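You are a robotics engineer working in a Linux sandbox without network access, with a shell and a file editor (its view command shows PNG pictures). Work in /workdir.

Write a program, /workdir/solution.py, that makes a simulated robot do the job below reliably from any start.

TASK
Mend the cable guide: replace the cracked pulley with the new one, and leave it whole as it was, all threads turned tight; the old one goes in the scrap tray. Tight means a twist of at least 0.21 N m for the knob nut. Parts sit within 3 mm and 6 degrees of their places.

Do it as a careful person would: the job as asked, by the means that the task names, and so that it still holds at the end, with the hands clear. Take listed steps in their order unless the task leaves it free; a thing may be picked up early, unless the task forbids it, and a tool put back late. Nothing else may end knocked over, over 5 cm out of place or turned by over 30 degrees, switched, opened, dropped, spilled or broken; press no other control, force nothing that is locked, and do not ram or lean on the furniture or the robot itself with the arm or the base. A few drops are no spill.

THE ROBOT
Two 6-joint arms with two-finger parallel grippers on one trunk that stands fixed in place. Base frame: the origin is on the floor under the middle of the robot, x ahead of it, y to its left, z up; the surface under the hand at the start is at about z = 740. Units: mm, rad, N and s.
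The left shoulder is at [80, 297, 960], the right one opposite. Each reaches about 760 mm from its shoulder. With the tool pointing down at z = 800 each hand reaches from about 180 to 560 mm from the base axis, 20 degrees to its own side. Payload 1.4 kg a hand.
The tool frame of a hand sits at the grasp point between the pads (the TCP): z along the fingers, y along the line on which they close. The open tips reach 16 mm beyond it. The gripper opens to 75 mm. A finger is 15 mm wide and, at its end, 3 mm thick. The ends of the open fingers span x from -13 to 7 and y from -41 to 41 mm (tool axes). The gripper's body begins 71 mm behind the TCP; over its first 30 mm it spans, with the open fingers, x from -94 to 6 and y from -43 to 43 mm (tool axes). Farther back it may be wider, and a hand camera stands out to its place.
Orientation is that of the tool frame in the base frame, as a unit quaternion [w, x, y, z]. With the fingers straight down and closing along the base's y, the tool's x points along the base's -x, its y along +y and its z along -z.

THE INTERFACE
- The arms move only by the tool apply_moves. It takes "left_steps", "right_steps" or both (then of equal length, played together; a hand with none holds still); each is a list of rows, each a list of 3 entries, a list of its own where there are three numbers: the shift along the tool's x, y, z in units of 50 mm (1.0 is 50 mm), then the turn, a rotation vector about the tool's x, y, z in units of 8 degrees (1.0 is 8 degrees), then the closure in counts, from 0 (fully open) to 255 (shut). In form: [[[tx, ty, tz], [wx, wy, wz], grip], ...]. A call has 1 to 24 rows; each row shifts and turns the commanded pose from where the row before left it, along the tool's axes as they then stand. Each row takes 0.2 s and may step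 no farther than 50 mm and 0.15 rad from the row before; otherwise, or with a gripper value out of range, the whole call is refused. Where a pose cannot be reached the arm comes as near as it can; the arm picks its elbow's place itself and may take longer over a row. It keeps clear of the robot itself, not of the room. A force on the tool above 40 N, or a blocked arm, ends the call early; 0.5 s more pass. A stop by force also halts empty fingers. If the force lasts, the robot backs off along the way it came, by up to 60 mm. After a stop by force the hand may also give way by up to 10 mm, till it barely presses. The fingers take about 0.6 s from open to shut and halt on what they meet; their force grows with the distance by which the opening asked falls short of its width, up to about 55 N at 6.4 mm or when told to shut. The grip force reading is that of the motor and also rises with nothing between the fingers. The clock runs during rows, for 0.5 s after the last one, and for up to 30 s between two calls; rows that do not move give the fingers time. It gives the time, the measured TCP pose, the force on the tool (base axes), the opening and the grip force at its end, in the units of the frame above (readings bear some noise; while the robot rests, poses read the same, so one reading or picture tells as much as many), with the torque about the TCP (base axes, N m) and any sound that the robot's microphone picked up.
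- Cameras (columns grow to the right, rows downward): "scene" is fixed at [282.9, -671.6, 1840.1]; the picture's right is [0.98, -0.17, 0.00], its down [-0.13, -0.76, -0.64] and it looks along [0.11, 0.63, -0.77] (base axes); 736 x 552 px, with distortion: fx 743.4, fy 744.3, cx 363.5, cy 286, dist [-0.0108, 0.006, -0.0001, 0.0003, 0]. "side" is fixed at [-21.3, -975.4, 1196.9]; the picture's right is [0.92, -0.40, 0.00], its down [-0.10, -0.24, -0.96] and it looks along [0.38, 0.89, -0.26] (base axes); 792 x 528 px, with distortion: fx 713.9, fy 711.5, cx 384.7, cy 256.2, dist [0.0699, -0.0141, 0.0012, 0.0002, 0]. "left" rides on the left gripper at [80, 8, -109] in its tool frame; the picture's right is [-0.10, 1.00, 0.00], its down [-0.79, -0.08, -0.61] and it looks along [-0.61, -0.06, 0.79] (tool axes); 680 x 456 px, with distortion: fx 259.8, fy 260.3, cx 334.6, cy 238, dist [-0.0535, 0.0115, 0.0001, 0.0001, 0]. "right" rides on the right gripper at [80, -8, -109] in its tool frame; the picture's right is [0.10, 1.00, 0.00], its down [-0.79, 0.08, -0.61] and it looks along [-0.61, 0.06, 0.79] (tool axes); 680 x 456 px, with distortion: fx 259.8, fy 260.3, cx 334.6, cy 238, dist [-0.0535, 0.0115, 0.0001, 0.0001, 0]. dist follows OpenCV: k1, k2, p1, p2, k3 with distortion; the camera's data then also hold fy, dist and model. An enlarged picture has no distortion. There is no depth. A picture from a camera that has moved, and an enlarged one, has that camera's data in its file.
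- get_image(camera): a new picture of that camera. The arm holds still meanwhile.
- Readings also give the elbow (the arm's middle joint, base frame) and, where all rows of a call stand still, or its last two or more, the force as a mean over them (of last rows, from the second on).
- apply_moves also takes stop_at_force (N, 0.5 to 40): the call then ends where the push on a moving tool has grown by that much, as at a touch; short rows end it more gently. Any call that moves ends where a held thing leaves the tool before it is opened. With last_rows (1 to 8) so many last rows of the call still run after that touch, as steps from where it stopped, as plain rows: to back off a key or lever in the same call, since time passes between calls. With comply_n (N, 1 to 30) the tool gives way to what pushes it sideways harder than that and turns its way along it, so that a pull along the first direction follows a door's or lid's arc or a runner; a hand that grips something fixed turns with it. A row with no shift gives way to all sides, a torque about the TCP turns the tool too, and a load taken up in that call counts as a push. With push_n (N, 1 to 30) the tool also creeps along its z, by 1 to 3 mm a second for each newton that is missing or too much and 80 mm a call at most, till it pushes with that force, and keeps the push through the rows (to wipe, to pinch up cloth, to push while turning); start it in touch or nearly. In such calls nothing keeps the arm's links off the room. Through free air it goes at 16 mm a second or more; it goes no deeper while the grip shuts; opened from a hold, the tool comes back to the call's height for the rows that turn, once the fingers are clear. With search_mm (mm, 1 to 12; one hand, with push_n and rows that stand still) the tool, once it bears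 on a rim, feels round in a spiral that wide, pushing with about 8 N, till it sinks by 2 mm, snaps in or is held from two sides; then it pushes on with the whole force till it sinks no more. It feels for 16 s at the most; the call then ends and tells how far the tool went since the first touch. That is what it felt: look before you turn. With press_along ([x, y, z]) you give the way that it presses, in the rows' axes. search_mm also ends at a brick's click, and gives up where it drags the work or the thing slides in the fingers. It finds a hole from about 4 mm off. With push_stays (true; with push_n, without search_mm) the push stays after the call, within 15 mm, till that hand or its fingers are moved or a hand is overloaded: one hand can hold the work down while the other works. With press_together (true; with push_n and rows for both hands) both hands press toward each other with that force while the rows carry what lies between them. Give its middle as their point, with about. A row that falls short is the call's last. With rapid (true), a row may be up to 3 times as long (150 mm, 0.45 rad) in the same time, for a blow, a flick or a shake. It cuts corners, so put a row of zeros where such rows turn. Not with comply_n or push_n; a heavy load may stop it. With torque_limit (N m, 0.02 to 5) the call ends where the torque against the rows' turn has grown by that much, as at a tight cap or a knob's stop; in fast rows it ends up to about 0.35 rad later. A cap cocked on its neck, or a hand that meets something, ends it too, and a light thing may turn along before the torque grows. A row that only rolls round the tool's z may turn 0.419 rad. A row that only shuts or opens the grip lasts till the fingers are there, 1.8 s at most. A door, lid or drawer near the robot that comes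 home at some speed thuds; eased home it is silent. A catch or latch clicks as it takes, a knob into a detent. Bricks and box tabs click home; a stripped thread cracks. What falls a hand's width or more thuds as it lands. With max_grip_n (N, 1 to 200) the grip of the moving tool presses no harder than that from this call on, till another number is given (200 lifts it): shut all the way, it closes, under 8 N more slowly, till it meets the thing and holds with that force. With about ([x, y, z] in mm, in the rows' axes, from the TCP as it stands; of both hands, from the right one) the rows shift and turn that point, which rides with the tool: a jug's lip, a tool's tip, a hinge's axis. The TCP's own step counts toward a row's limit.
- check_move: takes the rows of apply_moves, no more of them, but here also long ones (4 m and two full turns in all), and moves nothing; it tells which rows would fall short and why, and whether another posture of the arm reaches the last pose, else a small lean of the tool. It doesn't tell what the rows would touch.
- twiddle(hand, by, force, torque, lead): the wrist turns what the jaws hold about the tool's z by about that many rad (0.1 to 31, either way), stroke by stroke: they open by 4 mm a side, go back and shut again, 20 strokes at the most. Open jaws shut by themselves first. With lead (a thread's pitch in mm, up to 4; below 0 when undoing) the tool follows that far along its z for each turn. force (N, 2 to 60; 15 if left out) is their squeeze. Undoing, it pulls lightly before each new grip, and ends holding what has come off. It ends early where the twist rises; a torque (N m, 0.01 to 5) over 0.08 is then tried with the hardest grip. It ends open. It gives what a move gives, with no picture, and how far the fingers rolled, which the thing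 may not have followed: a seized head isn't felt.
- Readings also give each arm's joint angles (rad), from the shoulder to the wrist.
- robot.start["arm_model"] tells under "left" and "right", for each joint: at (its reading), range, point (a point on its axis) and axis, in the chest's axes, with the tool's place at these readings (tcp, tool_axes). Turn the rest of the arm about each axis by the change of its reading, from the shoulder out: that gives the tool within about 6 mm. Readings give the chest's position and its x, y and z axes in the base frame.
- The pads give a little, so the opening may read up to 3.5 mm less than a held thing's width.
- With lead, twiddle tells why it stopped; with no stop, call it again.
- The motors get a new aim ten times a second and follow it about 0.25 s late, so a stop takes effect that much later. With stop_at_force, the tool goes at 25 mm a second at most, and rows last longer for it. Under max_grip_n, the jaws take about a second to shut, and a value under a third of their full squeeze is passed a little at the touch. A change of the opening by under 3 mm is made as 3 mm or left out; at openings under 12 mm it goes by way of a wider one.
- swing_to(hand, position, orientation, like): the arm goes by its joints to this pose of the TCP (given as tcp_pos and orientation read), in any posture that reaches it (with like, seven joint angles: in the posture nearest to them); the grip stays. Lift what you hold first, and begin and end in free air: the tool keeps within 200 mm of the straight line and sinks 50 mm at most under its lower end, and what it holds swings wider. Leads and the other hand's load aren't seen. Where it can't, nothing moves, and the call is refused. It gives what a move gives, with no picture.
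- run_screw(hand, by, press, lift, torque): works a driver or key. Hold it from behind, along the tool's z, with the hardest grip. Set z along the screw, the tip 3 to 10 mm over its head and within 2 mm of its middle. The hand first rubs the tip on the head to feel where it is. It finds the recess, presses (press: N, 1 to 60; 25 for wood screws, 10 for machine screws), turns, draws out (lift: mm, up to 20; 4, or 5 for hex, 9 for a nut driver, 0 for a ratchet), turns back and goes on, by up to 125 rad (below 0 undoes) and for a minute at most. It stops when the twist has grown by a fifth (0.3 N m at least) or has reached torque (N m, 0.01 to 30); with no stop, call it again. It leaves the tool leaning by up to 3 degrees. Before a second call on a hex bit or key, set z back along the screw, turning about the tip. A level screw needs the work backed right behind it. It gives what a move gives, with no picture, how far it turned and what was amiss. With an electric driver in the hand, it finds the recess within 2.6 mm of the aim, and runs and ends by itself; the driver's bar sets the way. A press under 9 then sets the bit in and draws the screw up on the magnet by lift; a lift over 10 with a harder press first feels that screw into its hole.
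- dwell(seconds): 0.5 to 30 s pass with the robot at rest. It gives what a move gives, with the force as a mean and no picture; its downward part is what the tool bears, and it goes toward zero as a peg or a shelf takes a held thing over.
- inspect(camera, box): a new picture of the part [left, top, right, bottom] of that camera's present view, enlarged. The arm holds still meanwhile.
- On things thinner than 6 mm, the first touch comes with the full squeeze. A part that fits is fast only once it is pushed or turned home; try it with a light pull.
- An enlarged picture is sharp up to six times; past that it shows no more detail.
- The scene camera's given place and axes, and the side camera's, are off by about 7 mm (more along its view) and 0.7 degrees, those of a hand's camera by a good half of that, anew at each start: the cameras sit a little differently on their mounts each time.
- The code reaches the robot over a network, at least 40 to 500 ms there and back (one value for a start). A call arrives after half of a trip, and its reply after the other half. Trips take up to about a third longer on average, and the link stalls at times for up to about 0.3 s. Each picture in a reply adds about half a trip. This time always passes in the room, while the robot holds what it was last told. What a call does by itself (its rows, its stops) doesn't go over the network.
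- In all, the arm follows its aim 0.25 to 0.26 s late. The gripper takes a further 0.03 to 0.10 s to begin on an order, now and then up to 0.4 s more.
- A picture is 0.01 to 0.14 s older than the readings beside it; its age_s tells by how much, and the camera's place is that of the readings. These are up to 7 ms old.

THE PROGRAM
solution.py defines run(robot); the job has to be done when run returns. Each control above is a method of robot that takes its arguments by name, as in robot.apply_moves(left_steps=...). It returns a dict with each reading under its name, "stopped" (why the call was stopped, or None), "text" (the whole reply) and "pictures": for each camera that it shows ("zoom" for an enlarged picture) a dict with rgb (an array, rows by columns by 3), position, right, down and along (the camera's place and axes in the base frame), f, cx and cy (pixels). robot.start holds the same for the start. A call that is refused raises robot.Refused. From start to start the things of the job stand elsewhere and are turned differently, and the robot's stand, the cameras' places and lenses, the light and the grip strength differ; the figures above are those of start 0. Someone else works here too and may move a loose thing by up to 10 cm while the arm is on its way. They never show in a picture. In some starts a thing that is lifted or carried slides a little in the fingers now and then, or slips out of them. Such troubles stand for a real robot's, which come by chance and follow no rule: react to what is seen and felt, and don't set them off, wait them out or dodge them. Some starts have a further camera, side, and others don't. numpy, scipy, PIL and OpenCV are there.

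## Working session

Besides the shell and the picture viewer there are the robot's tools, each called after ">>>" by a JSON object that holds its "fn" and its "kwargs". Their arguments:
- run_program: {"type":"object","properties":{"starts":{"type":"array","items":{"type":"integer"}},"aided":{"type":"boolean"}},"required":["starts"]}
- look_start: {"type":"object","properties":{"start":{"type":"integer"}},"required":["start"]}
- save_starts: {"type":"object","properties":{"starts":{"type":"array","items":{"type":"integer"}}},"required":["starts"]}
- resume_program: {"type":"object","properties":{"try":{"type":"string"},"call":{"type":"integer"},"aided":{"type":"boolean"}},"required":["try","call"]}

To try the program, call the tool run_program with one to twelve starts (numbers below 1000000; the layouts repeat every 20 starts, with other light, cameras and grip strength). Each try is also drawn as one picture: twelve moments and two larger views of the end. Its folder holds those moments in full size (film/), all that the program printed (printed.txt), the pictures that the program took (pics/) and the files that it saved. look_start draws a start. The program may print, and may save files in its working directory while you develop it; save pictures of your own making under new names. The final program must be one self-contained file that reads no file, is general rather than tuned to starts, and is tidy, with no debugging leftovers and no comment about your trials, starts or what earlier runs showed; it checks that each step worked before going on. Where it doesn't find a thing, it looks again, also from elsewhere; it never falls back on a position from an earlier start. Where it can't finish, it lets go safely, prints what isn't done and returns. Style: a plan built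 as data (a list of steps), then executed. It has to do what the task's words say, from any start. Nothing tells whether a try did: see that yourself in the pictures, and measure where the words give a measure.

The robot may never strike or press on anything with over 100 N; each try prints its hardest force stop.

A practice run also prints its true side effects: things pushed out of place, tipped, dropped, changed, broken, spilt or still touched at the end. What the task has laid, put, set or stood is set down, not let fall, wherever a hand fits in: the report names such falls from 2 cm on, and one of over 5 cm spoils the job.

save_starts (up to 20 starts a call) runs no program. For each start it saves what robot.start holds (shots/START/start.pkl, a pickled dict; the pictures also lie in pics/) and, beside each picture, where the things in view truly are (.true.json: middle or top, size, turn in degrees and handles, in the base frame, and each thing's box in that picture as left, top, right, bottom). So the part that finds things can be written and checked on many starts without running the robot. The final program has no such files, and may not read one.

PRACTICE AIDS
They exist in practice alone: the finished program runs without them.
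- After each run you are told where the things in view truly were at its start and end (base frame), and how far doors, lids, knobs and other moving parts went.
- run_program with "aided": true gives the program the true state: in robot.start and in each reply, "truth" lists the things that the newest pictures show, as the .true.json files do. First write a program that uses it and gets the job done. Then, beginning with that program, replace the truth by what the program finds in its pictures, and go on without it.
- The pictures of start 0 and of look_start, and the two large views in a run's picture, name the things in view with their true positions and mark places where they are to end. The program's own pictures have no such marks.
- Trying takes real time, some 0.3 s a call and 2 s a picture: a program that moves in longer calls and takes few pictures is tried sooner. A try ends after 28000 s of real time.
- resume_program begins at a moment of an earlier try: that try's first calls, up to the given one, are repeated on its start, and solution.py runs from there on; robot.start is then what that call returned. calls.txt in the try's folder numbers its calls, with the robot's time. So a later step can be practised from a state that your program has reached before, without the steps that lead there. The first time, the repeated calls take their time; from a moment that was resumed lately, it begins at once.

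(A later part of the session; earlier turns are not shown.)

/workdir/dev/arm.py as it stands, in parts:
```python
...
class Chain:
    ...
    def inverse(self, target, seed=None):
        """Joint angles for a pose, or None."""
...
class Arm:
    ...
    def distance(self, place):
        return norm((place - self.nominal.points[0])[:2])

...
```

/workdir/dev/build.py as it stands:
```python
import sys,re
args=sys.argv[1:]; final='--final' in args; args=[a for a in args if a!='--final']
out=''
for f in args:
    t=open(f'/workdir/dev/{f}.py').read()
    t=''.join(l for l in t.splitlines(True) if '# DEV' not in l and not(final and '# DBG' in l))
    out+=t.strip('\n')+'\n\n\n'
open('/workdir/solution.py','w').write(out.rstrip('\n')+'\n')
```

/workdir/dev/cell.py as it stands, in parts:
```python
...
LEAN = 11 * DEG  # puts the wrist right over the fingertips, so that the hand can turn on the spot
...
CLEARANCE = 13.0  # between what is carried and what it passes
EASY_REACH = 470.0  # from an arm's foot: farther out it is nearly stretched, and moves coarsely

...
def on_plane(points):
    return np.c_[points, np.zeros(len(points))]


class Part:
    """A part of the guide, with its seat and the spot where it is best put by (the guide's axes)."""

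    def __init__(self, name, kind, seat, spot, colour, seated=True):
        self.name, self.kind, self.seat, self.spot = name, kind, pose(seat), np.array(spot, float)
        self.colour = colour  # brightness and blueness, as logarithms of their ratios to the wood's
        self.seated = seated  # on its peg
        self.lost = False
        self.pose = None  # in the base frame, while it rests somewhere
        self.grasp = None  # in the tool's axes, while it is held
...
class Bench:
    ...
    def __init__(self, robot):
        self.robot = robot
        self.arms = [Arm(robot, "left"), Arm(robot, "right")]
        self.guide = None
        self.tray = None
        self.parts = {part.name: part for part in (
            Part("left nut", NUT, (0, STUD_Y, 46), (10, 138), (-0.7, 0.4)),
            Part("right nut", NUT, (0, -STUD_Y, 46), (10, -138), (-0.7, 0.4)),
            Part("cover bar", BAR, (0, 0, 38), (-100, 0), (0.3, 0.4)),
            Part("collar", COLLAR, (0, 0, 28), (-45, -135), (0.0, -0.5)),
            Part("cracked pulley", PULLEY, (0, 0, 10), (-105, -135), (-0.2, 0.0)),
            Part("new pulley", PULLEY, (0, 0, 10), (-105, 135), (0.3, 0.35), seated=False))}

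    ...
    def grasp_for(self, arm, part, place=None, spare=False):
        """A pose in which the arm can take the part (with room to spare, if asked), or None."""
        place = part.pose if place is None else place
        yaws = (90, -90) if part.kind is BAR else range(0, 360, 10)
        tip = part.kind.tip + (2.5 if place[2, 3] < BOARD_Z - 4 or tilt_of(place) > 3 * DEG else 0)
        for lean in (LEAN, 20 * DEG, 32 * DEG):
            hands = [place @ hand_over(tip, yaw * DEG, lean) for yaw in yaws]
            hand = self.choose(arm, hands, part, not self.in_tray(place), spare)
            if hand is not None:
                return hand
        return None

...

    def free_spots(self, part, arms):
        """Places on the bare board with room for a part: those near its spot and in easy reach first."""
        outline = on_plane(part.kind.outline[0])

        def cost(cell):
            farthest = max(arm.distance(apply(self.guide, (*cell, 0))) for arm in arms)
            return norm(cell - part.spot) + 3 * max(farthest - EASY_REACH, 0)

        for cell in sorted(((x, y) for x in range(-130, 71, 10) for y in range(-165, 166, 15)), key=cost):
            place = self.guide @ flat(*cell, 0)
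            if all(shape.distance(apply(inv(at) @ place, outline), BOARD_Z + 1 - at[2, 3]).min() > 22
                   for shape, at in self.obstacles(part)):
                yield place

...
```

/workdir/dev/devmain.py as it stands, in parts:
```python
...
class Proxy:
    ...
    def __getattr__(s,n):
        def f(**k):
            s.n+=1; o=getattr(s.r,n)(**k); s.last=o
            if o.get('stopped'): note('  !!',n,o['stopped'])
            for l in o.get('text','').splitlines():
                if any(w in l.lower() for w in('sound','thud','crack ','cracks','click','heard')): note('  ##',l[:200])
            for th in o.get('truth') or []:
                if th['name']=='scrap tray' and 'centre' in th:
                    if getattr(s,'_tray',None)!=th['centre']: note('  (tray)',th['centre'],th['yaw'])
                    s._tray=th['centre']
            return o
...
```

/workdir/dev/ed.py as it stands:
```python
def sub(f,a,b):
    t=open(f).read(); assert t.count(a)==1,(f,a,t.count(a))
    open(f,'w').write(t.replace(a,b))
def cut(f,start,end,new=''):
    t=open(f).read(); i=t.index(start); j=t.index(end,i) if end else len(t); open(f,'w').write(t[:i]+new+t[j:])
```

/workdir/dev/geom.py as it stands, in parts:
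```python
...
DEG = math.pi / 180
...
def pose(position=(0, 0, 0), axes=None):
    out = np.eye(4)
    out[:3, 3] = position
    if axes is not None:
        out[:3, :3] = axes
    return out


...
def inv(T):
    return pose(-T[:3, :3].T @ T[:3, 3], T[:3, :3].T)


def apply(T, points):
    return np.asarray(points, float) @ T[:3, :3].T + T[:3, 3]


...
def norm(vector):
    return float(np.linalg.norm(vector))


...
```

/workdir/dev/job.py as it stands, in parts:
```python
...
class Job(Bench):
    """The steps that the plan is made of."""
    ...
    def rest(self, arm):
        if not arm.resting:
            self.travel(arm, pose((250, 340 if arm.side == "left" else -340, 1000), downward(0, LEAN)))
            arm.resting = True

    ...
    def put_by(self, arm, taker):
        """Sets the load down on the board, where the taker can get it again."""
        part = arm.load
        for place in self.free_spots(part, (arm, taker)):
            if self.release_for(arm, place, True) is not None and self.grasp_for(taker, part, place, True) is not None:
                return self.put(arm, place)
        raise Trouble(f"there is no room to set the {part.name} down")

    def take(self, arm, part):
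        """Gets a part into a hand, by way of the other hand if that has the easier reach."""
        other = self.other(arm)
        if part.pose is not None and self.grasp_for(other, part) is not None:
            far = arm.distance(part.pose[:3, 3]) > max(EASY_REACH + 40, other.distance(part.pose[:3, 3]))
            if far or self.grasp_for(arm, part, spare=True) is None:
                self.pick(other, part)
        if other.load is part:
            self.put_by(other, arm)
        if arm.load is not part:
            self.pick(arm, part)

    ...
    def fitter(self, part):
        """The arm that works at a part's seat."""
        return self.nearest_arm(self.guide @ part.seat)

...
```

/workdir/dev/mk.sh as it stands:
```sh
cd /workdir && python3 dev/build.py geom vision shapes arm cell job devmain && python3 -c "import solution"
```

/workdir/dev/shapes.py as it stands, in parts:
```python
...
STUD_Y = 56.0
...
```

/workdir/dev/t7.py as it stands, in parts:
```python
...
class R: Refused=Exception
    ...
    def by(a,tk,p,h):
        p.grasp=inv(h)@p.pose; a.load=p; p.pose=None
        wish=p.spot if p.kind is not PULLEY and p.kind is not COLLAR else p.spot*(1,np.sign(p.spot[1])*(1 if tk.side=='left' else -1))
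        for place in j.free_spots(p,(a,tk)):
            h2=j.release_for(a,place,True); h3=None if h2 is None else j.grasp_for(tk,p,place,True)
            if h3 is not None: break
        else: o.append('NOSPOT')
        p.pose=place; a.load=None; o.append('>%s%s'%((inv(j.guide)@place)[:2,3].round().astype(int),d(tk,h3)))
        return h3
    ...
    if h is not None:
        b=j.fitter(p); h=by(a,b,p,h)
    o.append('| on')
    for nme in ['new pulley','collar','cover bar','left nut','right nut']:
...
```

```bash
cd /workdir/dev && python3 - <<'E'
from ed import *
cut('cell.py','    def free_spots(','        for cell in sorted(','''    def free_spots(self, arm, taker):
        """Places on the bare board with room for an arm's load, the handiest for both arms first."""
        part = arm.load
        outline = on_plane(part.kind.outline[0])

        def cost(cell):
            place = apply(self.guide, (*cell, 0))
            farthest = max(arm.distance(place), taker.distance(place))
            return (norm((cell[0], abs(cell[1])) - part.spot) + 0.3 * norm((place - arm.pose[:3, 3])[:2])
                    + 0.1 * farthest + 3 * max(farthest - EASY_REACH, 0))

''')
sub('cell.py','EASY_REACH = 470.0','EASY_REACH = 490.0')
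sub('cell.py','(0, -STUD_Y, 46), (10, -138)','(0, -STUD_Y, 46), (10, 138)')
sub('cell.py','(-45, -135)','(-50, 135)')
sub('cell.py','(0, 0, 10), (-105, -135)','(0, 0, 10), (-110, 135)')
sub('cell.py','(0, 0, 10), (-105, 135)','(0, 0, 10), (-110, 135)')
sub('cell.py','''with its seat and the spot where it is best put by (the guide's axes)."""''','''with its seat and its spot, on either side, for putting it by (the guide's axes)."""''')
sub('cell.py','for lean in (LEAN, 20 * DEG, 32 * DEG):','for lean in (LEAN, 20 * DEG, 32 * DEG, 44 * DEG):')
sub('job.py','self.free_spots(part, (arm, taker))','self.free_spots(arm, taker)')
sub('job.py','EASY_REACH + 40','EASY_REACH + 20')
t=open('t7.py').read()
t=t.replace("j.free_spots(p,(a,tk))","j.free_spots(a,tk)").replace("p.grasp=inv(h)@p.pose; a.load=p; p.pose=None\n        wish","a.q=a.model.inverse(h); p.grasp=inv(h)@p.pose; a.load=p; p.pose=None\n        wish")
t=t.replace("p.pose=place; a.load=None;","a.q=a.model.rest.copy(); p.pose=place; a.load=None;")
t=t.replace("b=j.fitter(p); h=by(a,b,p,h)","b=j.fitter(p)\n        if b is not a or math.asin(np.hypot(h[0,2],h[1,2]))>24*DEG: h=by(a,b,p,h)")
open('t7.py','w').write(t)
E
sh mk.sh; timeout 570 python3 t7.py
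```

```text
0 482 115 | nut l 200 >[ 10 135]l-10/11:1.52 | nut l 199 >[ -50 -120]l-40/11:1.18 | cov l-90/11:1.28 >[-100    0]l-90/11:1.88 | col l-19/11:1.31 >[-50 135]l-10/11:1.87 | old r59/32:0.98 l-59/11:1.33 >[-120 -135]r40/11:1.67 r20/11:1.18 | new l20/11:0.92 | on l-60/11:1.33 l-20/11:1.31 l-90/11:1.28 l-20/11:1.41 l-30/11:1.05 2s
1 332 -85 | nut r 200 >[ 10 135]r50/11:1.42 | nut r 200 >[  10 -135]r20/11:2.26 | cov r90/11:1.96 >[-100    0]r90/11:2.34 | col r40/11:1.98 >[ -50 -135]r59/11:2.51 | old r59/11:2.00 r-9/11:2.14 | new l-59/11:2.44 >[-110  135]r90/11:1.81 | on r59/11:2.00 r40/11:1.98 r90/11:1.96 r40/11:1.75 r29/11:2.09 2s
2 382 115 | nut l 200 >[ 10 135]l-10/11:2.06 | nut l 200 >[  10 -135]l-40/11:1.34 | cov l-90/11:1.83 >[-100    0]l-90/11:2.27 | col l-30/11:1.86 >[-50 135]l-10/11:2.34 | old r50/20:1.14 l-59/11:1.87 >[-110 -135]r70/11:1.99 r19/11:1.80 | new l10/11:1.98 | on l-59/11:1.87 l-29/11:1.86 l-90/11:1.83 l-20/11:1.94 l-40/11:1.65 2s
3 432 15 | nut l 200 >[ 10 135]l-19/11:1.67 | nut r 200 >[  10 -135]r29/11:1.60 | cov l-90/11:1.22 >[-100    0]l-90/11:1.76 | col l-40/11:1.25 >[-50 135]l-19/11:1.97 | old r59/11:1.11 r0/11:1.65 | new l0/11:2.10 | on l-59/11:1.27 l-39/11:1.25 l-90/11:1.22 l-29/11:1.43 r29/11:1.32 2s
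4 382 65 | nut l 200 >[ 10 135]l-19/11:2.01 | nut l 200 >[   0 -135]l-50/11:1.10 | cov l-90/11:1.69 >[-100    0]l-90/11:2.12 | col l-40/11:1.71 >[-50 135]l-19/11:2.28 | old r59/11:1.12 r9/11:1.88 | new l0/11:1.72 | on l-59/11:1.73 l-39/11:1.71 l-90/11:1.69 l-29/11:1.83 l-40/11:1.45 1s
5 382 15 | nut l 200 >[ 10 135]l-19/11:1.92 | nut r 200 >[  10 -135]r29/11:1.85 | cov l-90/11:1.50 >[-100    0]l-90/11:1.94 | col l-40/11:1.52 >[-50 135]l-30/11:2.19 | old r59/11:1.41 r9/11:1.92 | new l0/11:1.62 | on l-59/11:1.54 l-40/11:1.52 l-90/11:1.50 l-39/11:1.69 r39/11:1.58 1s
6 432 -35 | nut l 200 >[ 10 135]l-30/11:1.54 | nut r 200 >[  10 -135]r20/11:1.71 | cov r90/11:1.31 >[-100    0]r90/11:1.84 | col r40/11:1.34 >[ -50 -135]r20/11:2.01 | old r59/11:1.36 r0/11:1.66 | new l0/11:1.53 >[-110  135]r59/11:1.21 | on r59/11:1.36 r40/11:1.34 r90/11:1.31 l-40/11:1.23 r29/11:1.50 2s
7 332 65 | nut l 200 >[ 10 135]l-19/11:2.23 | nut l 200 >[  10 -135]l-50/11:1.31 | cov l-90/11:1.90 >[-100    0]l-90/11:2.27 | col l-40/11:1.92 >[-50 135]l-59/11:2.47 | old r59/11:1.38 r19/11:2.12 | new l59/11:2.50 | on l-60/11:1.94 l-39/11:1.92 l-90/11:1.90 l-30/11:2.04 l-50/11:1.67 2s
8 432 15 | nut l 199 >[ 10 135]l-19/11:1.67 | nut r 200 >[  10 -135]r29/11:1.60 | cov l-90/11:1.22 >[-100    0]l-90/11:1.76 | col l-40/11:1.25 >[-50 135]l-19/11:1.97 | old r59/11:1.12 r0/11:1.65 | new l70/11:1.61 | on l-60/11:1.27 l-39/11:1.25 l-90/11:1.22 l-29/11:1.43 r29/11:1.32 1s
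9 332 15 | nut l 200 >[ 10 135]l-30/11:2.14 | nut r 200 >[  10 -135]r29/11:2.07 | cov l-90/11:1.72 >[-100    0]l-90/11:2.08 | col l-50/11:1.74 >[-50 135]l-59/11:2.37 | old r59/11:1.63 r9/11:2.16 | new l70/11:2.20 | on l-60/11:1.75 l-50/11:1.74 l-90/11:1.72 l-40/11:1.90 r39/11:1.79 1s
10 382 65 | nut l 200 >[ 10 135]l-19/11:2.01 | nut l 200 >[   0 -135]l-50/11:1.10 | cov l-90/11:1.69 >[-100    0]l-90/11:2.12 | col l-40/11:1.71 >[-50 135]l-19/11:2.28 | old r59/11:1.12 r9/11:1.88 | new l0/11:1.93 | on l-59/11:1.73 l-39/11:1.71 l-90/11:1.69 l-29/11:1.83 l-40/11:1.45 1s
11 432 -85 | nut r 200 >[  10 -135]r10/11:1.78 | nut r 200 >[ -50 -120]r20/11:2.06 | cov r90/11:1.50 >[-100    0]r90/11:2.00 | col r29/11:1.53 >[-50 135]r50/11:1.23 | old r59/11:1.54 r-9/11:1.63 | new l-10/11:1.85 >[-110  135]r50/11:1.51 | on r59/11:1.54 r30/11:1.53 r90/11:1.50 r39/11:1.27 r20/11:1.63 2s
12 432 115 | nut l 200 >[ 10 135]l-10/11:1.81 | nut l 200 >[   0 -135]l-40/11:1.10 | cov l-90/11:1.58 >[-100    0]l-90/11:2.09 | col l-30/11:1.61 >[-50 135]l-10/11:2.11 | old r59/32:1.29 l-59/11:1.63 >[-110 -135]r50/11:1.82 r19/11:1.53 | new l80/11:1.53 | on l-60/11:1.63 l-29/11:1.61 l-90/11:1.58 l-20/11:1.70 l-30/11:1.39 2s
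13 382 -35 | nut l 200 >[ 10 135]l-30/11:1.80 | nut r 200 >[  10 -135]r20/11:1.96 | cov r90/11:1.58 >[-100    0]r90/11:2.01 | col r40/11:1.60 >[ -50 -135]r29/11:2.23 | old r59/11:1.62 r0/11:1.93 | new l0/11:2.20 >[-110  135]r70/11:1.40 | on r59/11:1.62 r39/11:1.60 r90/11:1.58 l-40/11:1.50 r29/11:1.75 2s
14 382 -85 | nut r 200 >[ 10 135]r50/11:1.17 | nut r 200 >[  10 -135]r10/11:2.04 | cov r90/11:1.75 >[-100    0]r90/11:2.18 | col r29/11:1.77 >[ -50 -135]r20/11:2.31 | old r59/11:1.79 r-9/11:1.90 | new l-80/11:1.85 >[-110  135]r70/11:1.68 | on r59/11:1.79 r29/11:1.77 r90/11:1.75 r40/11:1.54 r29/11:1.88 2s
15 482 -35 | nut l 200 >[ 10 135]l-19/11:1.22 | nut r 200 >[  10 -135]r20/11:1.41 | cov r90/11:0.94 >[-100    0]r90/11:1.62 | col r29/11:0.98 >[ -50 -135]r20/11:1.76 | old r59/11:1.01 r0/11:1.33 | new l0/11:0.87 >[-120  120]r50/11:1.11 | on r59/11:1.01 r29/11:0.98 r90/11:0.94 l-29/11:0.83 r29/11:1.18 2s
16 382 -85 | nut r 200 >[ 10 135]r50/11:1.17 | nut r 200 >[  10 -135]r10/11:2.04 | cov r90/11:1.75 >[-100    0]r90/11:2.19 | col r29/11:1.77 >[ -50 -135]r20/11:2.31 | old r59/11:1.79 r-9/11:1.90 | new l-59/11:1.80 >[-110  135]r70/11:1.68 | on r59/11:1.79 r29/11:1.77 r90/11:1.75 r40/11:1.54 r29/11:1.88 2s
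17 332 15 | nut l 199 >[ 10 135]l-30/11:2.14 | nut r 200 >[  10 -135]r29/11:2.07 | cov l-90/11:1.71 >[-100    0]l-90/11:2.08 | col l-50/11:1.74 >[-50 135]l-59/11:2.37 | old r59/11:1.63 r9/11:2.16 | new l10/11:2.19 | on l-59/11:1.75 l-50/11:1.74 l-90/11:1.71 l-40/11:1.90 r39/11:1.79 1s
18 432 65 | nut l 200 >[ 10 135]l-10/11:1.76 | nut l 200 >[ -50 -120]l-50/11:1.20 | cov l-90/11:1.43 >[-100    0]l-90/11:1.94 | col l-30/11:1.46 >[-50 135]l-19/11:2.06 | old r50/20:1.17 l-59/11:1.48 >[-120 -135]r40/11:2.04 r9/11:1.61 | new l0/11:1.50 | on l-59/11:1.48 l-29/11:1.46 l-90/11:1.43 l-29/11:1.59 l-40/11:1.17 2s
19 432 65 | nut l 200 >[ 10 135]l-10/11:1.76 | nut l 200 >[ -50 -120]l-50/11:1.20 | cov l-90/11:1.43 >[-100    0]l-90/11:1.94 | col l-30/11:1.46 >[-50 135]l-19/11:2.06 | old r50/20:1.17 l-59/11:1.47 >[-120 -135]r40/11:2.04 r9/11:1.61 | new l0/11:1.31 | on l-59/11:1.47 l-29/11:1.46 l-90/11:1.43 l-29/11:1.58 l-40/11:1.17 2s
```

>>> {"fn": "run_program", "kwargs": {"starts": [1,2,3,7,8,10,11,13,15,16,17,18], "aided": true}}

```text
start 1: the program ran to its end; ended at 675 s after 337 calls; force stops 0; side effects: none; picture: runs/020_start1/film.png
truly, at the start (base frame, mm): new pulley middle [294.0, 207.0, 762.0], turned -54.0 degrees; cover bar middle [332.0, -85.0, 795.0], turned -90.0 degrees; knob nut middle [332.0, -29.0, 807.0], turned -90.0 degrees; knob nut middle [332.0, -141.0, 807.0], turned -90.0 degrees; cracked pulley middle [332.0, -85.0, 772.0], turned -90.0 degrees; guide scrap top [372.0, -365.0, 757.0], turned -90.0 degrees; scrap tray middle [372.0, -365.0, 768.0], turned -90.0 degrees; guide frame middle [332.0, -85.0, 785.0], turned -90.0 degrees; guide parts board middle [302.0, -85.0, 751.0], turned -90.0 degrees; guide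 leaflet middle [541.0, -85.0, 873.0], turned -90.0 degrees
truly, at the end (base frame, mm): new pulley middle [231.0, 42.0, 762.0], turned -84.0 degrees; bronze collar middle [283.0, -220.0, 758.0], turned -59.0 degrees; cover bar middle [232.0, -87.0, 757.0], turned -90.0 degrees; knob nut middle [347.0, 51.0, 761.0], turned 74.0 degrees; knob nut middle [346.0, -220.0, 761.0], turned 56.0 degrees; cracked pulley middle [368.0, -364.0, 766.0], turned -160.0 degrees; guide scrap top [372.0, -365.0, 757.0], turned -90.0 degrees
mount new pulley: the fingers do not get round the new pulley
mount new pulley: the right arm has fallen short of its goal
mount new pulley: the fingers do not get round the new pulley
mount new pulley: the right arm has fallen short of its goal
mount new pulley: the right arm has fallen short of its goal
mount new pulley: the right arm has fallen short of its goal
FAILED ('mount', 'new pulley')
empty_hands: the right arm has fallen short of its goal
empty_hands: the right arm has fallen short of its goal
empty_hands: the right arm has fallen short of its goal
empty_hands: the right arm has fallen short of its goal
empty_hands: the right arm has fallen short of its goal
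empty_hands: the right arm has fallen short of its goal
withdraw: the right arm cannot reach [ 191.  -56. 1479.]
withdraw: the right arm cannot reach [ 189.  -66. 1486.]
withdraw: the right arm cannot reach [ 194.  -72. 1482.]
withdraw: the right arm has fallen short of its goal
withdraw: the right arm cannot reach [ 220. -201. 1332.]
withdraw: the right arm cannot reach [ 213. -198. 1327.]
wall 2125

start 2: the program ran to its end; ended at 1455 s after 615 calls; force stops 0; side effects: none; picture: runs/020_start2/film.png
truly, at the start (base frame, mm): new pulley middle [403.0, 382.0, 762.0], turned -56.0 degrees; cover bar middle [382.0, 115.0, 795.0], turned -90.0 degrees; knob nut middle [382.0, 171.0, 807.0], turned -90.0 degrees; knob nut middle [382.0, 59.0, 807.0], turned -90.0 degrees; cracked pulley middle [382.0, 115.0, 772.0], turned -90.0 degrees; guide scrap top [422.0, -165.0, 757.0], turned -90.0 degrees; guide frame middle [382.0, 115.0, 785.0], turned -90.0 degrees; guide parts board middle [352.0, 115.0, 751.0], turned -90.0 degrees; scrap tray middle [422.0, -165.0, 768.0], turned -90.0 degrees; guide leaflet middle [591.0, 115.0, 873.0], turned -90.0 degrees
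truly, at the end (base frame, mm): new pulley middle [382.0, 115.0, 772.0], turned -136.0 degrees; cover bar middle [382.0, 116.0, 795.0], turned -90.0 degrees; knob nut middle [383.0, 172.0, 807.0], turned 51.0 degrees; knob nut middle [382.0, 60.0, 807.0], turned 35.0 degrees; cracked pulley middle [417.0, -170.0, 766.0], turned -159.0 degrees; guide scrap top [422.0, -165.0, 757.0], turned -90.0 degrees; scrap tray middle [422.0, -165.0, 768.0], turned -90.0 degrees; guide parts board middle [352.0, 115.0, 751.0], turned -90.0 degrees; guide frame middle [382.0, 116.0, 785.0], turned -90.0 degrees; guide leaflet middle [591.0, 115.0, 873.0], turned -90.0 degrees
wall 5076

start 3: the program ran to its end; ended at 1364 s after 620 calls; force stops 0; side effects: none; picture: runs/020_start3/film.png
truly, at the start (base frame, mm): new pulley middle [387.0, 324.0, 762.0], turned -89.0 degrees; cover bar middle [432.0, 15.0, 795.0], turned -90.0 degrees; knob nut middle [432.0, 71.0, 807.0], turned -90.0 degrees; knob nut middle [432.0, -41.0, 807.0], turned -90.0 degrees; cracked pulley middle [432.0, 15.0, 772.0], turned -90.0 degrees; guide scrap top [472.0, -265.0, 757.0], turned -90.0 degrees; guide frame middle [432.0, 15.0, 785.0], turned -90.0 degrees; guide parts board middle [402.0, 15.0, 751.0], turned -90.0 degrees; scrap tray middle [472.0, -265.0, 768.0], turned -90.0 degrees; guide leaflet middle [647.0, 29.0, 873.0], turned -89.0 degrees
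truly, at the end (base frame, mm): new pulley middle [432.0, 15.0, 772.0], turned -161.0 degrees; cover bar middle [432.0, 15.0, 795.0], turned -90.0 degrees; knob nut middle [433.0, 71.0, 807.0], turned 50.0 degrees; knob nut middle [431.0, -41.0, 807.0], turned 57.0 degrees; cracked pulley middle [471.0, -268.0, 766.0], turned -140.0 degrees; guide scrap top [472.0, -265.0, 757.0], turned -90.0 degrees; scrap tray middle [472.0, -265.0, 768.0], turned -90.0 degrees; guide parts board middle [402.0, 15.0, 751.0], turned -90.0 degrees; guide frame middle [432.0, 15.0, 785.0], turned -91.0 degrees
wall 4608

start 7: the program ran to its end; ended at 1171 s after 585 calls; force stops 0; side effects: none; picture: runs/020_start7/film.png
truly, at the start (base frame, mm): new pulley middle [287.0, 364.0, 762.0], turned 12.0 degrees; cover bar middle [332.0, 65.0, 795.0], turned -90.0 degrees; knob nut middle [332.0, 121.0, 807.0], turned -90.0 degrees; knob nut middle [332.0, 9.0, 807.0], turned -90.0 degrees; cracked pulley middle [332.0, 65.0, 772.0], turned -90.0 degrees; guide scrap top [372.0, -215.0, 757.0], turned -90.0 degrees; guide frame middle [332.0, 65.0, 785.0], turned -90.0 degrees; guide parts board middle [302.0, 65.0, 751.0], turned -90.0 degrees; guide leaflet middle [541.0, 65.0, 873.0], turned -90.0 degrees; scrap tray middle [372.0, -215.0, 768.0], turned -90.0 degrees
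truly, at the end (base frame, mm): new pulley middle [332.0, 65.0, 772.0], turned -98.0 degrees; cover bar middle [333.0, 65.0, 795.0], turned -90.0 degrees; knob nut middle [333.0, 121.0, 807.0], turned 58.0 degrees; knob nut middle [332.0, 9.0, 807.0], turned 55.0 degrees; cracked pulley middle [370.0, -214.0, 766.0], turned -130.0 degrees; guide scrap top [372.0, -215.0, 757.0], turned -90.0 degrees; scrap tray middle [372.0, -215.0, 768.0], turned -90.0 degrees; guide frame middle [332.0, 65.0, 785.0], turned -91.0 degrees; guide parts board middle [302.0, 65.0, 751.0], turned -90.0 degrees; guide leaflet middle [541.0, 65.0, 873.0], turned -90.0 degrees
wall 4277

start 8: the program ran to its end; ended at 1407 s after 624 calls; force stops 0; side effects: none; picture: runs/020_start8/film.png
truly, at the start (base frame, mm): new pulley middle [469.0, 392.0, 749.0], turned -125.0 degrees; bronze collar middle [432.0, 15.0, 786.0], turned -90.0 degrees; cover bar middle [432.0, 15.0, 795.0], turned -90.0 degrees; knob nut middle [432.0, 71.0, 807.0], turned -90.0 degrees; knob nut middle [432.0, -41.0, 807.0], turned -90.0 degrees; cracked pulley middle [432.0, 15.0, 772.0], turned -90.0 degrees; guide scrap top [472.0, -265.0, 757.0], turned -90.0 degrees; guide frame middle [432.0, 15.0, 785.0], turned -90.0 degrees; guide parts board middle [402.0, 15.0, 751.0], turned -90.0 degrees; scrap tray middle [472.0, -265.0, 768.0], turned -90.0 degrees; guide leaflet middle [643.0, 22.0, 873.0], turned -90.0 degrees
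truly, at the end (base frame, mm): new pulley middle [432.0, 15.0, 772.0], turned 105.0 degrees; bronze collar middle [432.0, 15.0, 786.0], turned -90.0 degrees; cover bar middle [432.0, 15.0, 795.0], turned -90.0 degrees; knob nut middle [433.0, 71.0, 807.0], turned 42.0 degrees; knob nut middle [432.0, -41.0, 807.0], turned 42.0 degrees; cracked pulley middle [466.0, -264.0, 766.0], turned -151.0 degrees; guide scrap top [472.0, -265.0, 757.0], turned -90.0 degrees; scrap tray middle [472.0, -265.0, 768.0], turned -90.0 degrees; guide parts board middle [402.0, 15.0, 751.0], turned -90.0 degrees
mount cover bar: the cover bar is not where it was
wall 4785

start 10: the program ran to its end; ended at 1187 s after 607 calls; force stops 0; side effects: none; picture: runs/020_start10/film.png
truly, at the start (base frame, mm): new pulley middle [422.0, 315.0, 762.0], turned 99.0 degrees; cover bar middle [382.0, 65.0, 795.0], turned -90.0 degrees; knob nut middle [382.0, 121.0, 807.0], turned -90.0 degrees; knob nut middle [382.0, 9.0, 807.0], turned -90.0 degrees; cracked pulley middle [382.0, 65.0, 772.0], turned -90.0 degrees; guide scrap top [422.0, -215.0, 757.0], turned -90.0 degrees; guide frame middle [382.0, 65.0, 785.0], turned -90.0 degrees; guide parts board middle [352.0, 65.0, 751.0], turned -90.0 degrees; scrap tray middle [422.0, -215.0, 768.0], turned -90.0 degrees; guide leaflet middle [591.0, 65.0, 873.0], turned -90.0 degrees
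truly, at the end (base frame, mm): new pulley middle [382.0, 66.0, 772.0], turned 41.0 degrees; cover bar middle [383.0, 66.0, 795.0], turned -90.0 degrees; knob nut middle [383.0, 122.0, 807.0], turned 46.0 degrees; knob nut middle [381.0, 10.0, 807.0], turned 54.0 degrees; cracked pulley middle [421.0, -215.0, 766.0], turned -138.0 degrees; guide scrap top [422.0, -215.0, 757.0], turned -90.0 degrees; scrap tray middle [422.0, -215.0, 768.0], turned -90.0 degrees; guide frame middle [382.0, 66.0, 785.0], turned -91.0 degrees; guide parts board middle [352.0, 65.0, 751.0], turned -90.0 degrees
wall 4201

start 11: the program ran to its end; ended at 1439 s after 721 calls; force stops 0; side effects: none; picture: runs/020_start11/film.png
truly, at the start (base frame, mm): new pulley middle [436.0, 256.0, 762.0], turned 124.0 degrees; cover bar middle [432.0, -85.0, 795.0], turned -90.0 degrees; knob nut middle [432.0, -29.0, 807.0], turned -90.0 degrees; knob nut middle [432.0, -141.0, 807.0], turned -90.0 degrees; cracked pulley middle [432.0, -85.0, 772.0], turned -90.0 degrees; guide scrap top [472.0, -365.0, 757.0], turned -90.0 degrees; scrap tray middle [472.0, -365.0, 768.0], turned -90.0 degrees; guide frame middle [432.0, -85.0, 785.0], turned -90.0 degrees; guide parts board middle [402.0, -85.0, 751.0], turned -90.0 degrees; guide leaflet middle [641.0, -85.0, 873.0], turned -90.0 degrees
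truly, at the end (base frame, mm): new pulley middle [432.0, -85.0, 772.0], turned 93.0 degrees; cover bar middle [433.0, -86.0, 795.0], turned -91.0 degrees; knob nut middle [433.0, -29.0, 807.0], turned 29.0 degrees; knob nut middle [431.0, -141.0, 807.0], turned 45.0 degrees; cracked pulley middle [469.0, -366.0, 766.0], turned -156.0 degrees; guide scrap top [472.0, -365.0, 757.0], turned -90.0 degrees; scrap tray middle [472.0, -365.0, 768.0], turned -90.0 degrees; guide parts board middle [402.0, -85.0, 751.0], turned -90.0 degrees; guide frame middle [432.0, -85.0, 785.0], turned -91.0 degrees
mount cover bar: stopped in row 8 (right hand): the held thing left the tool; the commanded pose is now the measured one
wall 4775

start 13: the program ran to its end; ended at 1301 s after 662 calls; force stops 0; side effects: none; picture: runs/020_start13/film.png
truly, at the start (base frame, mm): new pulley middle [367.0, 281.0, 762.0], turned -97.0 degrees; bronze collar middle [382.0, -35.0, 786.0], turned -90.0 degrees; cover bar middle [382.0, -35.0, 795.0], turned -90.0 degrees; knob nut middle [382.0, 21.0, 807.0], turned -90.0 degrees; knob nut middle [382.0, -91.0, 807.0], turned -90.0 degrees; cracked pulley middle [382.0, -35.0, 772.0], turned -90.0 degrees; guide scrap top [422.0, -315.0, 757.0], turned -90.0 degrees; guide frame middle [382.0, -35.0, 785.0], turned -90.0 degrees; guide parts board middle [352.0, -35.0, 751.0], turned -90.0 degrees; scrap tray middle [422.0, -315.0, 768.0], turned -90.0 degrees; guide leaflet middle [598.0, -41.0, 873.0], turned -89.0 degrees
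truly, at the end (base frame, mm): new pulley middle [382.0, -35.0, 772.0], turned -169.0 degrees; bronze collar middle [382.0, -35.0, 786.0], turned -92.0 degrees; cover bar middle [383.0, -35.0, 795.0], turned -91.0 degrees; knob nut middle [383.0, 21.0, 807.0], turned 52.0 degrees; knob nut middle [382.0, -91.0, 807.0], turned 43.0 degrees; cracked pulley middle [419.0, -315.0, 766.0], turned -149.0 degrees; guide scrap top [422.0, -315.0, 757.0], turned -90.0 degrees; scrap tray middle [422.0, -315.0, 768.0], turned -90.0 degrees; guide frame middle [382.0, -35.0, 785.0], turned -91.0 degrees; guide parts board middle [352.0, -35.0, 751.0], turned -90.0 degrees
wall 4643

start 15: the program ran to its end; ended at 1644 s after 761 calls; force stops 0; side effects: none; picture: runs/020_start15/film.png
truly, at the start (base frame, mm): new pulley middle [570.0, 256.0, 762.0], turned 66.0 degrees; cover bar middle [482.0, -35.0, 795.0], turned -90.0 degrees; knob nut middle [482.0, 21.0, 807.0], turned -90.0 degrees; knob nut middle [482.0, -91.0, 807.0], turned -90.0 degrees; cracked pulley middle [482.0, -35.0, 772.0], turned -90.0 degrees; guide scrap top [522.0, -315.0, 757.0], turned -90.0 degrees; scrap tray middle [522.0, -315.0, 768.0], turned -90.0 degrees; guide parts board middle [452.0, -35.0, 751.0], turned -90.0 degrees; guide frame middle [482.0, -35.0, 785.0], turned -90.0 degrees; guide leaflet middle [691.0, -35.0, 873.0], turned -90.0 degrees
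truly, at the end (base frame, mm): new pulley middle [482.0, -34.0, 772.0], turned 23.0 degrees; cover bar middle [482.0, -35.0, 795.0], turned -90.0 degrees; knob nut middle [483.0, 21.0, 807.0], turned -161.0 degrees; knob nut middle [482.0, -91.0, 807.0], turned 2.0 degrees; cracked pulley middle [519.0, -316.0, 766.0], turned -150.0 degrees; guide scrap top [522.0, -315.0, 757.0], turned -90.0 degrees; scrap tray middle [522.0, -315.0, 768.0], turned -90.0 degrees; guide parts board middle [452.0, -35.0, 751.0], turned -90.0 degrees
mount new pulley: the new pulley is not where it was
wall 5349

start 16: the program ran to its end; ended at 1215 s after 636 calls; force stops 0; side effects: none; picture: runs/020_start16/film.png
truly, at the start (base frame, mm): new pulley middle [447.0, 300.0, 749.0], turned -34.0 degrees; cover bar middle [382.0, -85.0, 795.0], turned -90.0 degrees; knob nut middle [382.0, -29.0, 807.0], turned -90.0 degrees; knob nut middle [382.0, -141.0, 807.0], turned -90.0 degrees; cracked pulley middle [382.0, -85.0, 772.0], turned -90.0 degrees; guide scrap top [422.0, -365.0, 757.0], turned -90.0 degrees; guide parts board middle [352.0, -85.0, 751.0], turned -90.0 degrees; guide frame middle [382.0, -85.0, 785.0], turned -90.0 degrees; scrap tray middle [422.0, -365.0, 768.0], turned -90.0 degrees; guide leaflet middle [599.0, -105.0, 873.0], turned -91.0 degrees
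truly, at the end (base frame, mm): new pulley middle [382.0, -84.0, 772.0], turned -154.0 degrees; cover bar middle [383.0, -84.0, 795.0], turned -91.0 degrees; knob nut middle [383.0, -28.0, 807.0], turned 42.0 degrees; knob nut middle [382.0, -140.0, 807.0], turned 50.0 degrees; cracked pulley middle [419.0, -367.0, 766.0], turned -160.0 degrees; guide scrap top [422.0, -367.0, 757.0], turned -90.0 degrees; scrap tray middle [422.0, -367.0, 768.0], turned -90.0 degrees; guide frame middle [382.0, -84.0, 785.0], turned -91.0 degrees; guide parts board middle [352.0, -85.0, 751.0], turned -90.0 degrees; guide leaflet middle [599.0, -105.0, 873.0], turned -91.0 degrees
set_aside collar: stopped in row 7 (right hand): the held thing left the tool; the commanded pose is now the measured one
wall 4221

start 17: the program ran to its end; ended at 1534 s after 717 calls; force stops 0; side effects: none; picture: runs/020_start17/film.png
truly, at the start (base frame, mm): new pulley middle [364.0, 351.0, 762.0], turned -17.0 degrees; cover bar middle [332.0, 15.0, 795.0], turned -90.0 degrees; knob nut middle [332.0, 71.0, 807.0], turned -90.0 degrees; knob nut middle [332.0, -41.0, 807.0], turned -90.0 degrees; cracked pulley middle [332.0, 15.0, 772.0], turned -90.0 degrees; guide scrap top [372.0, -265.0, 757.0], turned -90.0 degrees; guide frame middle [332.0, 15.0, 785.0], turned -90.0 degrees; scrap tray middle [372.0, -265.0, 768.0], turned -90.0 degrees; guide parts board middle [302.0, 15.0, 751.0], turned -90.0 degrees; guide leaflet middle [546.0, -10.0, 873.0], turned -90.0 degrees
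truly, at the end (base frame, mm): new pulley middle [332.0, 15.0, 772.0], turned -149.0 degrees; cover bar middle [332.0, 14.0, 795.0], turned -91.0 degrees; knob nut middle [332.0, 71.0, 807.0], turned -160.0 degrees; knob nut middle [331.0, -41.0, 807.0], turned 40.0 degrees; cracked pulley middle [366.0, -263.0, 766.0], turned -150.0 degrees; guide scrap top [366.0, -265.0, 757.0], turned -90.0 degrees; scrap tray middle [366.0, -265.0, 768.0], turned -90.0 degrees; guide frame middle [332.0, 15.0, 785.0], turned -91.0 degrees; guide parts board middle [302.0, 15.0, 751.0], turned -90.0 degrees
wall 5607

start 18: the program ran to its end; ended at 1380 s after 664 calls; force stops 0; side effects: none; picture: runs/020_start18/film.png
truly, at the start (base frame, mm): new pulley middle [498.0, 283.0, 762.0], turned -11.0 degrees; cover bar middle [432.0, 65.0, 795.0], turned -90.0 degrees; knob nut middle [432.0, 121.0, 807.0], turned -90.0 degrees; knob nut middle [432.0, 9.0, 807.0], turned -90.0 degrees; cracked pulley middle [432.0, 65.0, 772.0], turned -90.0 degrees; guide scrap top [472.0, -215.0, 757.0], turned -90.0 degrees; guide parts board middle [402.0, 65.0, 751.0], turned -90.0 degrees; guide frame middle [432.0, 65.0, 785.0], turned -90.0 degrees; scrap tray middle [472.0, -215.0, 768.0], turned -90.0 degrees; guide leaflet middle [641.0, 65.0, 873.0], turned -90.0 degrees
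truly, at the end (base frame, mm): new pulley middle [432.0, 65.0, 772.0], turned -71.0 degrees; cover bar middle [432.0, 66.0, 795.0], turned -90.0 degrees; knob nut middle [433.0, 121.0, 807.0], turned 51.0 degrees; knob nut middle [432.0, 10.0, 807.0], turned 26.0 degrees; cracked pulley middle [466.0, -216.0, 766.0], turned -130.0 degrees; guide scrap top [472.0, -215.0, 757.0], turned -90.0 degrees; scrap tray middle [472.0, -215.0, 768.0], turned -90.0 degrees; guide parts board middle [402.0, 65.0, 751.0], turned -90.0 degrees; guide frame middle [432.0, 66.0, 785.0], turned -91.0 degrees
unscrew right nut: the right arm has fallen short of its goal
unscrew right nut: the right arm has fallen short of its goal
wall 4954
```

```bash
cd /workdir/runs && grep -n "STEP 10" 020_start1/log.txt; sed -n '/STEP 10/,$p' 020_start1/log.txt | cut -c1-200 | head -90; grep -n -B8 -A12 "TROUBLE" 020_start18/log.txt | cut -c1-180 | head -70
```

```text
115: 255    0 STEP 10 mount new pulley wall 1878
 255    0 STEP 10 mount new pulley wall 1878
 259    0   locate new pulley 0.82 160 [298.4 216.7 755.6] tilt 0.5 like 0.86 (-0.09, 0.35)
 261    0   locate new pulley 0.80 163 [297.7 216.4 755.8] tilt 0.5 like 0.77 (-0.2, 0.33)
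 263  553   at grasp [ 0.4  0.  -0.2]
 266    0   load new pulley 0.71 144 [ 1.6  0.1 18.3] [-0.1  0.3  0.5] [-0.1  0.2 -0. ] 50.9
 266    0   carry [42. 41. 41. 41. 41. 41. 41. 41. 41. 41. 44. 58. 65.]
 268    0   look 0.67 193 [2.7 0.  0.4] [-0.3  0.5 -0.2] [1.  1.8 1.2]
 269    0   load new pulley 0.72 142 [ 1.7  0.1 18.2] [0.  0.1 0.1] [0. 0. 0.] 50.9
 271  567   set down [ -7.    5.7 -12.8]
 274    0   locate new pulley 0.82 160 [232.6  52.3 754.7] tilt 0.1 like 0.80 (-0.17, 0.34)
 278    0   look 0.66 199 [ 0.6 -1.  -0.2] [-0.1  0.2  0.4] [0.5 0.6 0.4]
 279    0   locate new pulley 0.79 160 [232.6  52.3 754.1] tilt 0.1 like 0.92 (0.02, 0.38)
 281    0   look 0.61 169 [ 0.3 -0.8  0.1] [-0.1 -0.   0.3] [0.5 0.5 0.4]
 282    0   locate new pulley 0.80 160 [232.2  51.5 754. ] tilt 0.3 like 0.88 (-0.04, 0.38)
 287  597   at grasp [ -4.1  -4.9 -12.3]
 287  597   TROUBLE the fingers do not get round the new pulley
 289  602   TROUBLE the right arm has fallen short of its goal
 294    0   look 0.70 150 [-0.4 -0.5 -0.3] [-0.1 -0.   0.3] [0.7 0.6 0.5]
 295    0   locate new pulley 0.82 162 [232.2  51.5 753.9] tilt 0.3 like 0.98 (0.19, 0.37)
 297    0   look 0.63 183 [-0.6  0.1  0.1] [-0.   0.   0.1] [0.5 0.5 0.4]
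 298    0   locate new pulley 0.81 161 [232.   51.3 753.9] tilt 0.3 like 0.78 (-0.17, 0.39)
 303  625   at grasp [ -0.6  -2.  -13.4]
 303  625   TROUBLE the fingers do not get round the new pulley
 305  629   TROUBLE the right arm has fallen short of its goal
 310    0   locate new pulley 0.82 160 [231.5  51.7 754. ] tilt 0.2 like 0.98 (0.24, 0.39)
 312    0   locate new pulley 0.83 160 [231.5  51.7 754. ] tilt 0.2 like 0.94 (0.07, 0.38)
 314  644   TROUBLE the right arm has fallen short of its goal
 316  647   TROUBLE the right arm has fallen short of its goal
 316  647 GIVE UP
 318  649   TROUBLE the right arm has fallen short of its goal
 320  652   TROUBLE the right arm has fallen short of its goal
 322  654   TROUBLE the right arm has fallen short of its goal
 324  657   TROUBLE the right arm has fallen short of its goal
 326  660   TROUBLE the right arm has fallen short of its goal
 328  663   TROUBLE the right arm has fallen short of its goal
 328  663   TROUBLE the right arm cannot reach [ 191.  -56. 1479.]
 329  664   TROUBLE the right arm cannot reach [ 189.  -66. 1486.]
 330  665   TROUBLE the right arm cannot reach [ 194.  -72. 1482.]
 333  670   TROUBLE the right arm has fallen short of its goal
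 335  672   TROUBLE the right arm cannot reach [ 220. -201. 1332.]
 337  675   TROUBLE the right arm cannot reach [ 213. -198. 1327.]
 337  675 END
51- 105    0   load left nut 0.86 96 [ 0.8  0.  20.9] [ 0.1 -0.  -0.1] [ 0.1 -0.2  0.2] 28.1
52- 107  256   set down [ 0.2  2.9 -0.9]
53- 110    0   locate left nut 0.76 112 [440.1 185.1 753.8] tilt 0.1 like 0.81 (-1.14, 0.36)
54- 110    0 STEP 5 unscrew right nut wall 740
55- 114    0   look 0.88 245 [-2.   0.5 -0.3] [ 0.  -0.1  0.3] [0.5 0.6 0.6]
56- 115    0   gauge right nut 0.80 88 [-0.  0. -0.] tilt 0.6 yaw -18
57- 117    0   look 0.83 217 [ 2.1 -1.   0.5] [ 0.1 -0.3 -0.1] [0.4 0.3 0.4]
58- 121  287   stroke 0 run 0.7 28.1 [ 0.41 -0.28  0.08] [432.0, 9.0, 808.0] 112.0 0 F [432.0, 64.0, 786.0] 0
59: 123  292   TROUBLE the right arm has fallen short of its goal
60- 128    0   look 0.78 200 [-0.3 -0.4  0.1] [-0.1 -0.9 -0.1] [0.5 0.4 0.5]
61- 129    0   gauge right nut 0.74 112 [0.1 0.1 0.9] tilt 0.4 yaw 26
62- 131    0   look 0.76 214 [-1.1  0.1  0.3] [-0.2 -0.3 -0.1] [0.4 0.2 0.4]
63- 133  312   stroke 0 run 1.6 28.1 [ 0.11 -0.16  0.1 ] [433.0, 9.0, 809.0] -59.0 0 F [433.0, 65.0, 785.0] 0
64: 135  318   TROUBLE the right arm has fallen short of its goal
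65- 140    0   look 0.79 207 [-0.3 -1.1 -0.3] [-0.2 -0.3 -0.1] [0.5 0.4 0.5]
66- 141    0   gauge right nut 0.79 111 [0.1 0.1 1.5] tilt 0.1 yaw 13
67- 143    0   look 0.76 218 [-0.8  1.8  0.6] [ 0.  -0.1  0.2] [0.4 0.2 0.4]
68- 146  339   stroke 0 run 2.2 28.4 [-0.3   0.02  0.09] [433.0, 8.0, 809.0] 143.0 0 F [433.0, 64.0, 785.0] 0
69- 152  355   stroke 1 run 2.9 28.1 [-0.1  -0.03  0.11] [433.0, 8.0, 810.0] -19.0 0 F [433.0, 64.0, 785.0] 0
70- 157  368   stroke 2 run 3.6 27.8 [-0.1  -0.16  0.11] [433.0, 8.0, 811.0] -177.0 0 F [433.0, 64.0, 785.0] 0
71- 160    0   look 0.79 214 [ 0.7 -1.3 -0.2] [-0.1  0.1 -0.1] [0.4 0.3 0.4]
72- 161    0   gauge right nut 0.82 112 [-0.1  0.3  3.7] tilt 0.2 yaw -33
73- 163  382   stroke 3 run 4.4 28.4 [-0.18 -0.12  0.09] [433.0, 8.0, 811.0] 25.0 0 F [433.0, 64.0, 785.0] 0
74- 169  397   stroke 4 run 5.1 28.1 [ 0.04 -0.24  0.08] [433.0, 8.0, 812.0] -134.0 0 F [433.0, 64.0, 785.0] 0
75- 175  412   stroke 5 run 5.8 27.8 [-0.03 -0.14  0.07] [433.0, 8.0, 813.0] 66.0 0 F [433.0, 64.0, 785.0] 0
76- 178    0   look 0.75 187 [ 0.9 -0.7  0. ] [ 0.1 -0.1 -0.1] [0.5 0.3 0.4]
```

View /workdir/runs/020_start1/film.png

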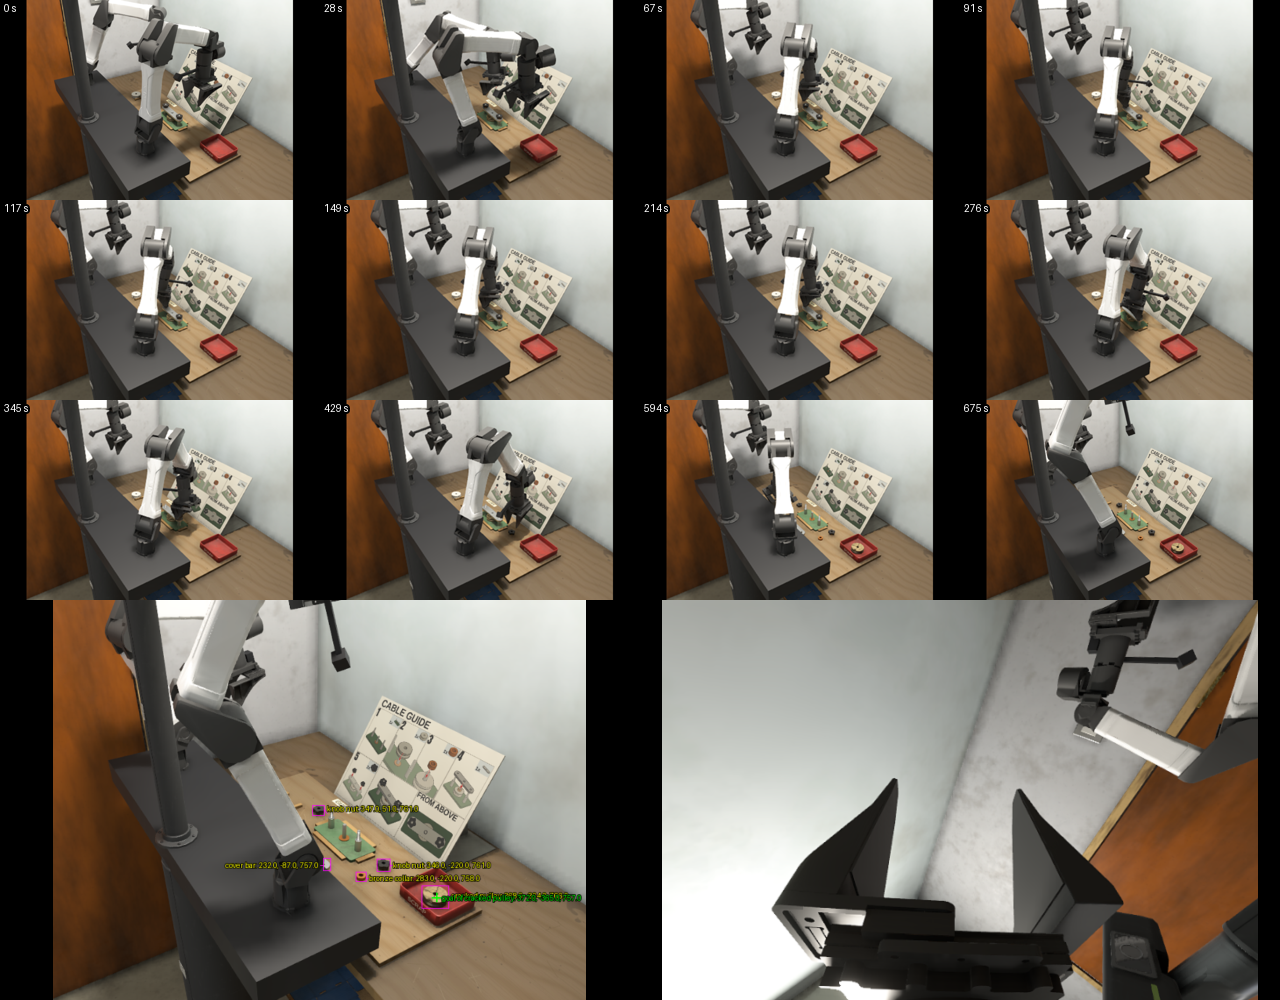

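```bash
cd /workdir/dev && python3 - <<'E'
from ed import *
sub('devmain.py',"""            for l in o.get('text','').splitlines():
""","""            if n=='apply_moves':
                with open('texts.txt','a') as ft: print('==',s.n,{a:(b if not a.endswith('steps') else len(b)) for a,b in k.items()},o.get('text'),file=ft)
            for l in o.get('text','').splitlines():
""")
E
echo '{"states":["020_start1/state10","020_start18/state05"],"exec":"/workdir/dev/e4.py"}' > cfg.json
cat > e4.py <<'E'
ATTEMPTS=1
PLAN=[s if i in(5,10) else ('nop',) for i,s in enumerate(PLAN)][:11]
Job.nop=lambda s:(_ for _ in ()).throw(Exception('end'))
Job.empty_hands=Job.withdraw=lambda s:None
E
sh mk.sh; cat ../runs/020_start1/state10.json ../runs/020_start18/state05.json; sed -n 250,258p ../runs/020_start1/calls.txt
```

```text
[[237.01273510289616, 332.32904671889787, 1003.688646544377, 365.0450875855218, -365.25905211173006, 817.79195924374], 255][[435.52752347506373, 194.9719675346517, 816.4450299501052, 256.5888921168954, -329.7646190136075, 1000.3777280331186], 110]250 527.2 s inspect
251 529.1 s apply_moves
252 530.9 s apply_moves
253 532.3 s apply_moves
254 534.3 s apply_moves
255 534.4 s inspect
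256 539.7 s apply_moves
257 541.1 s apply_moves
258 545.0 s apply_moves
```

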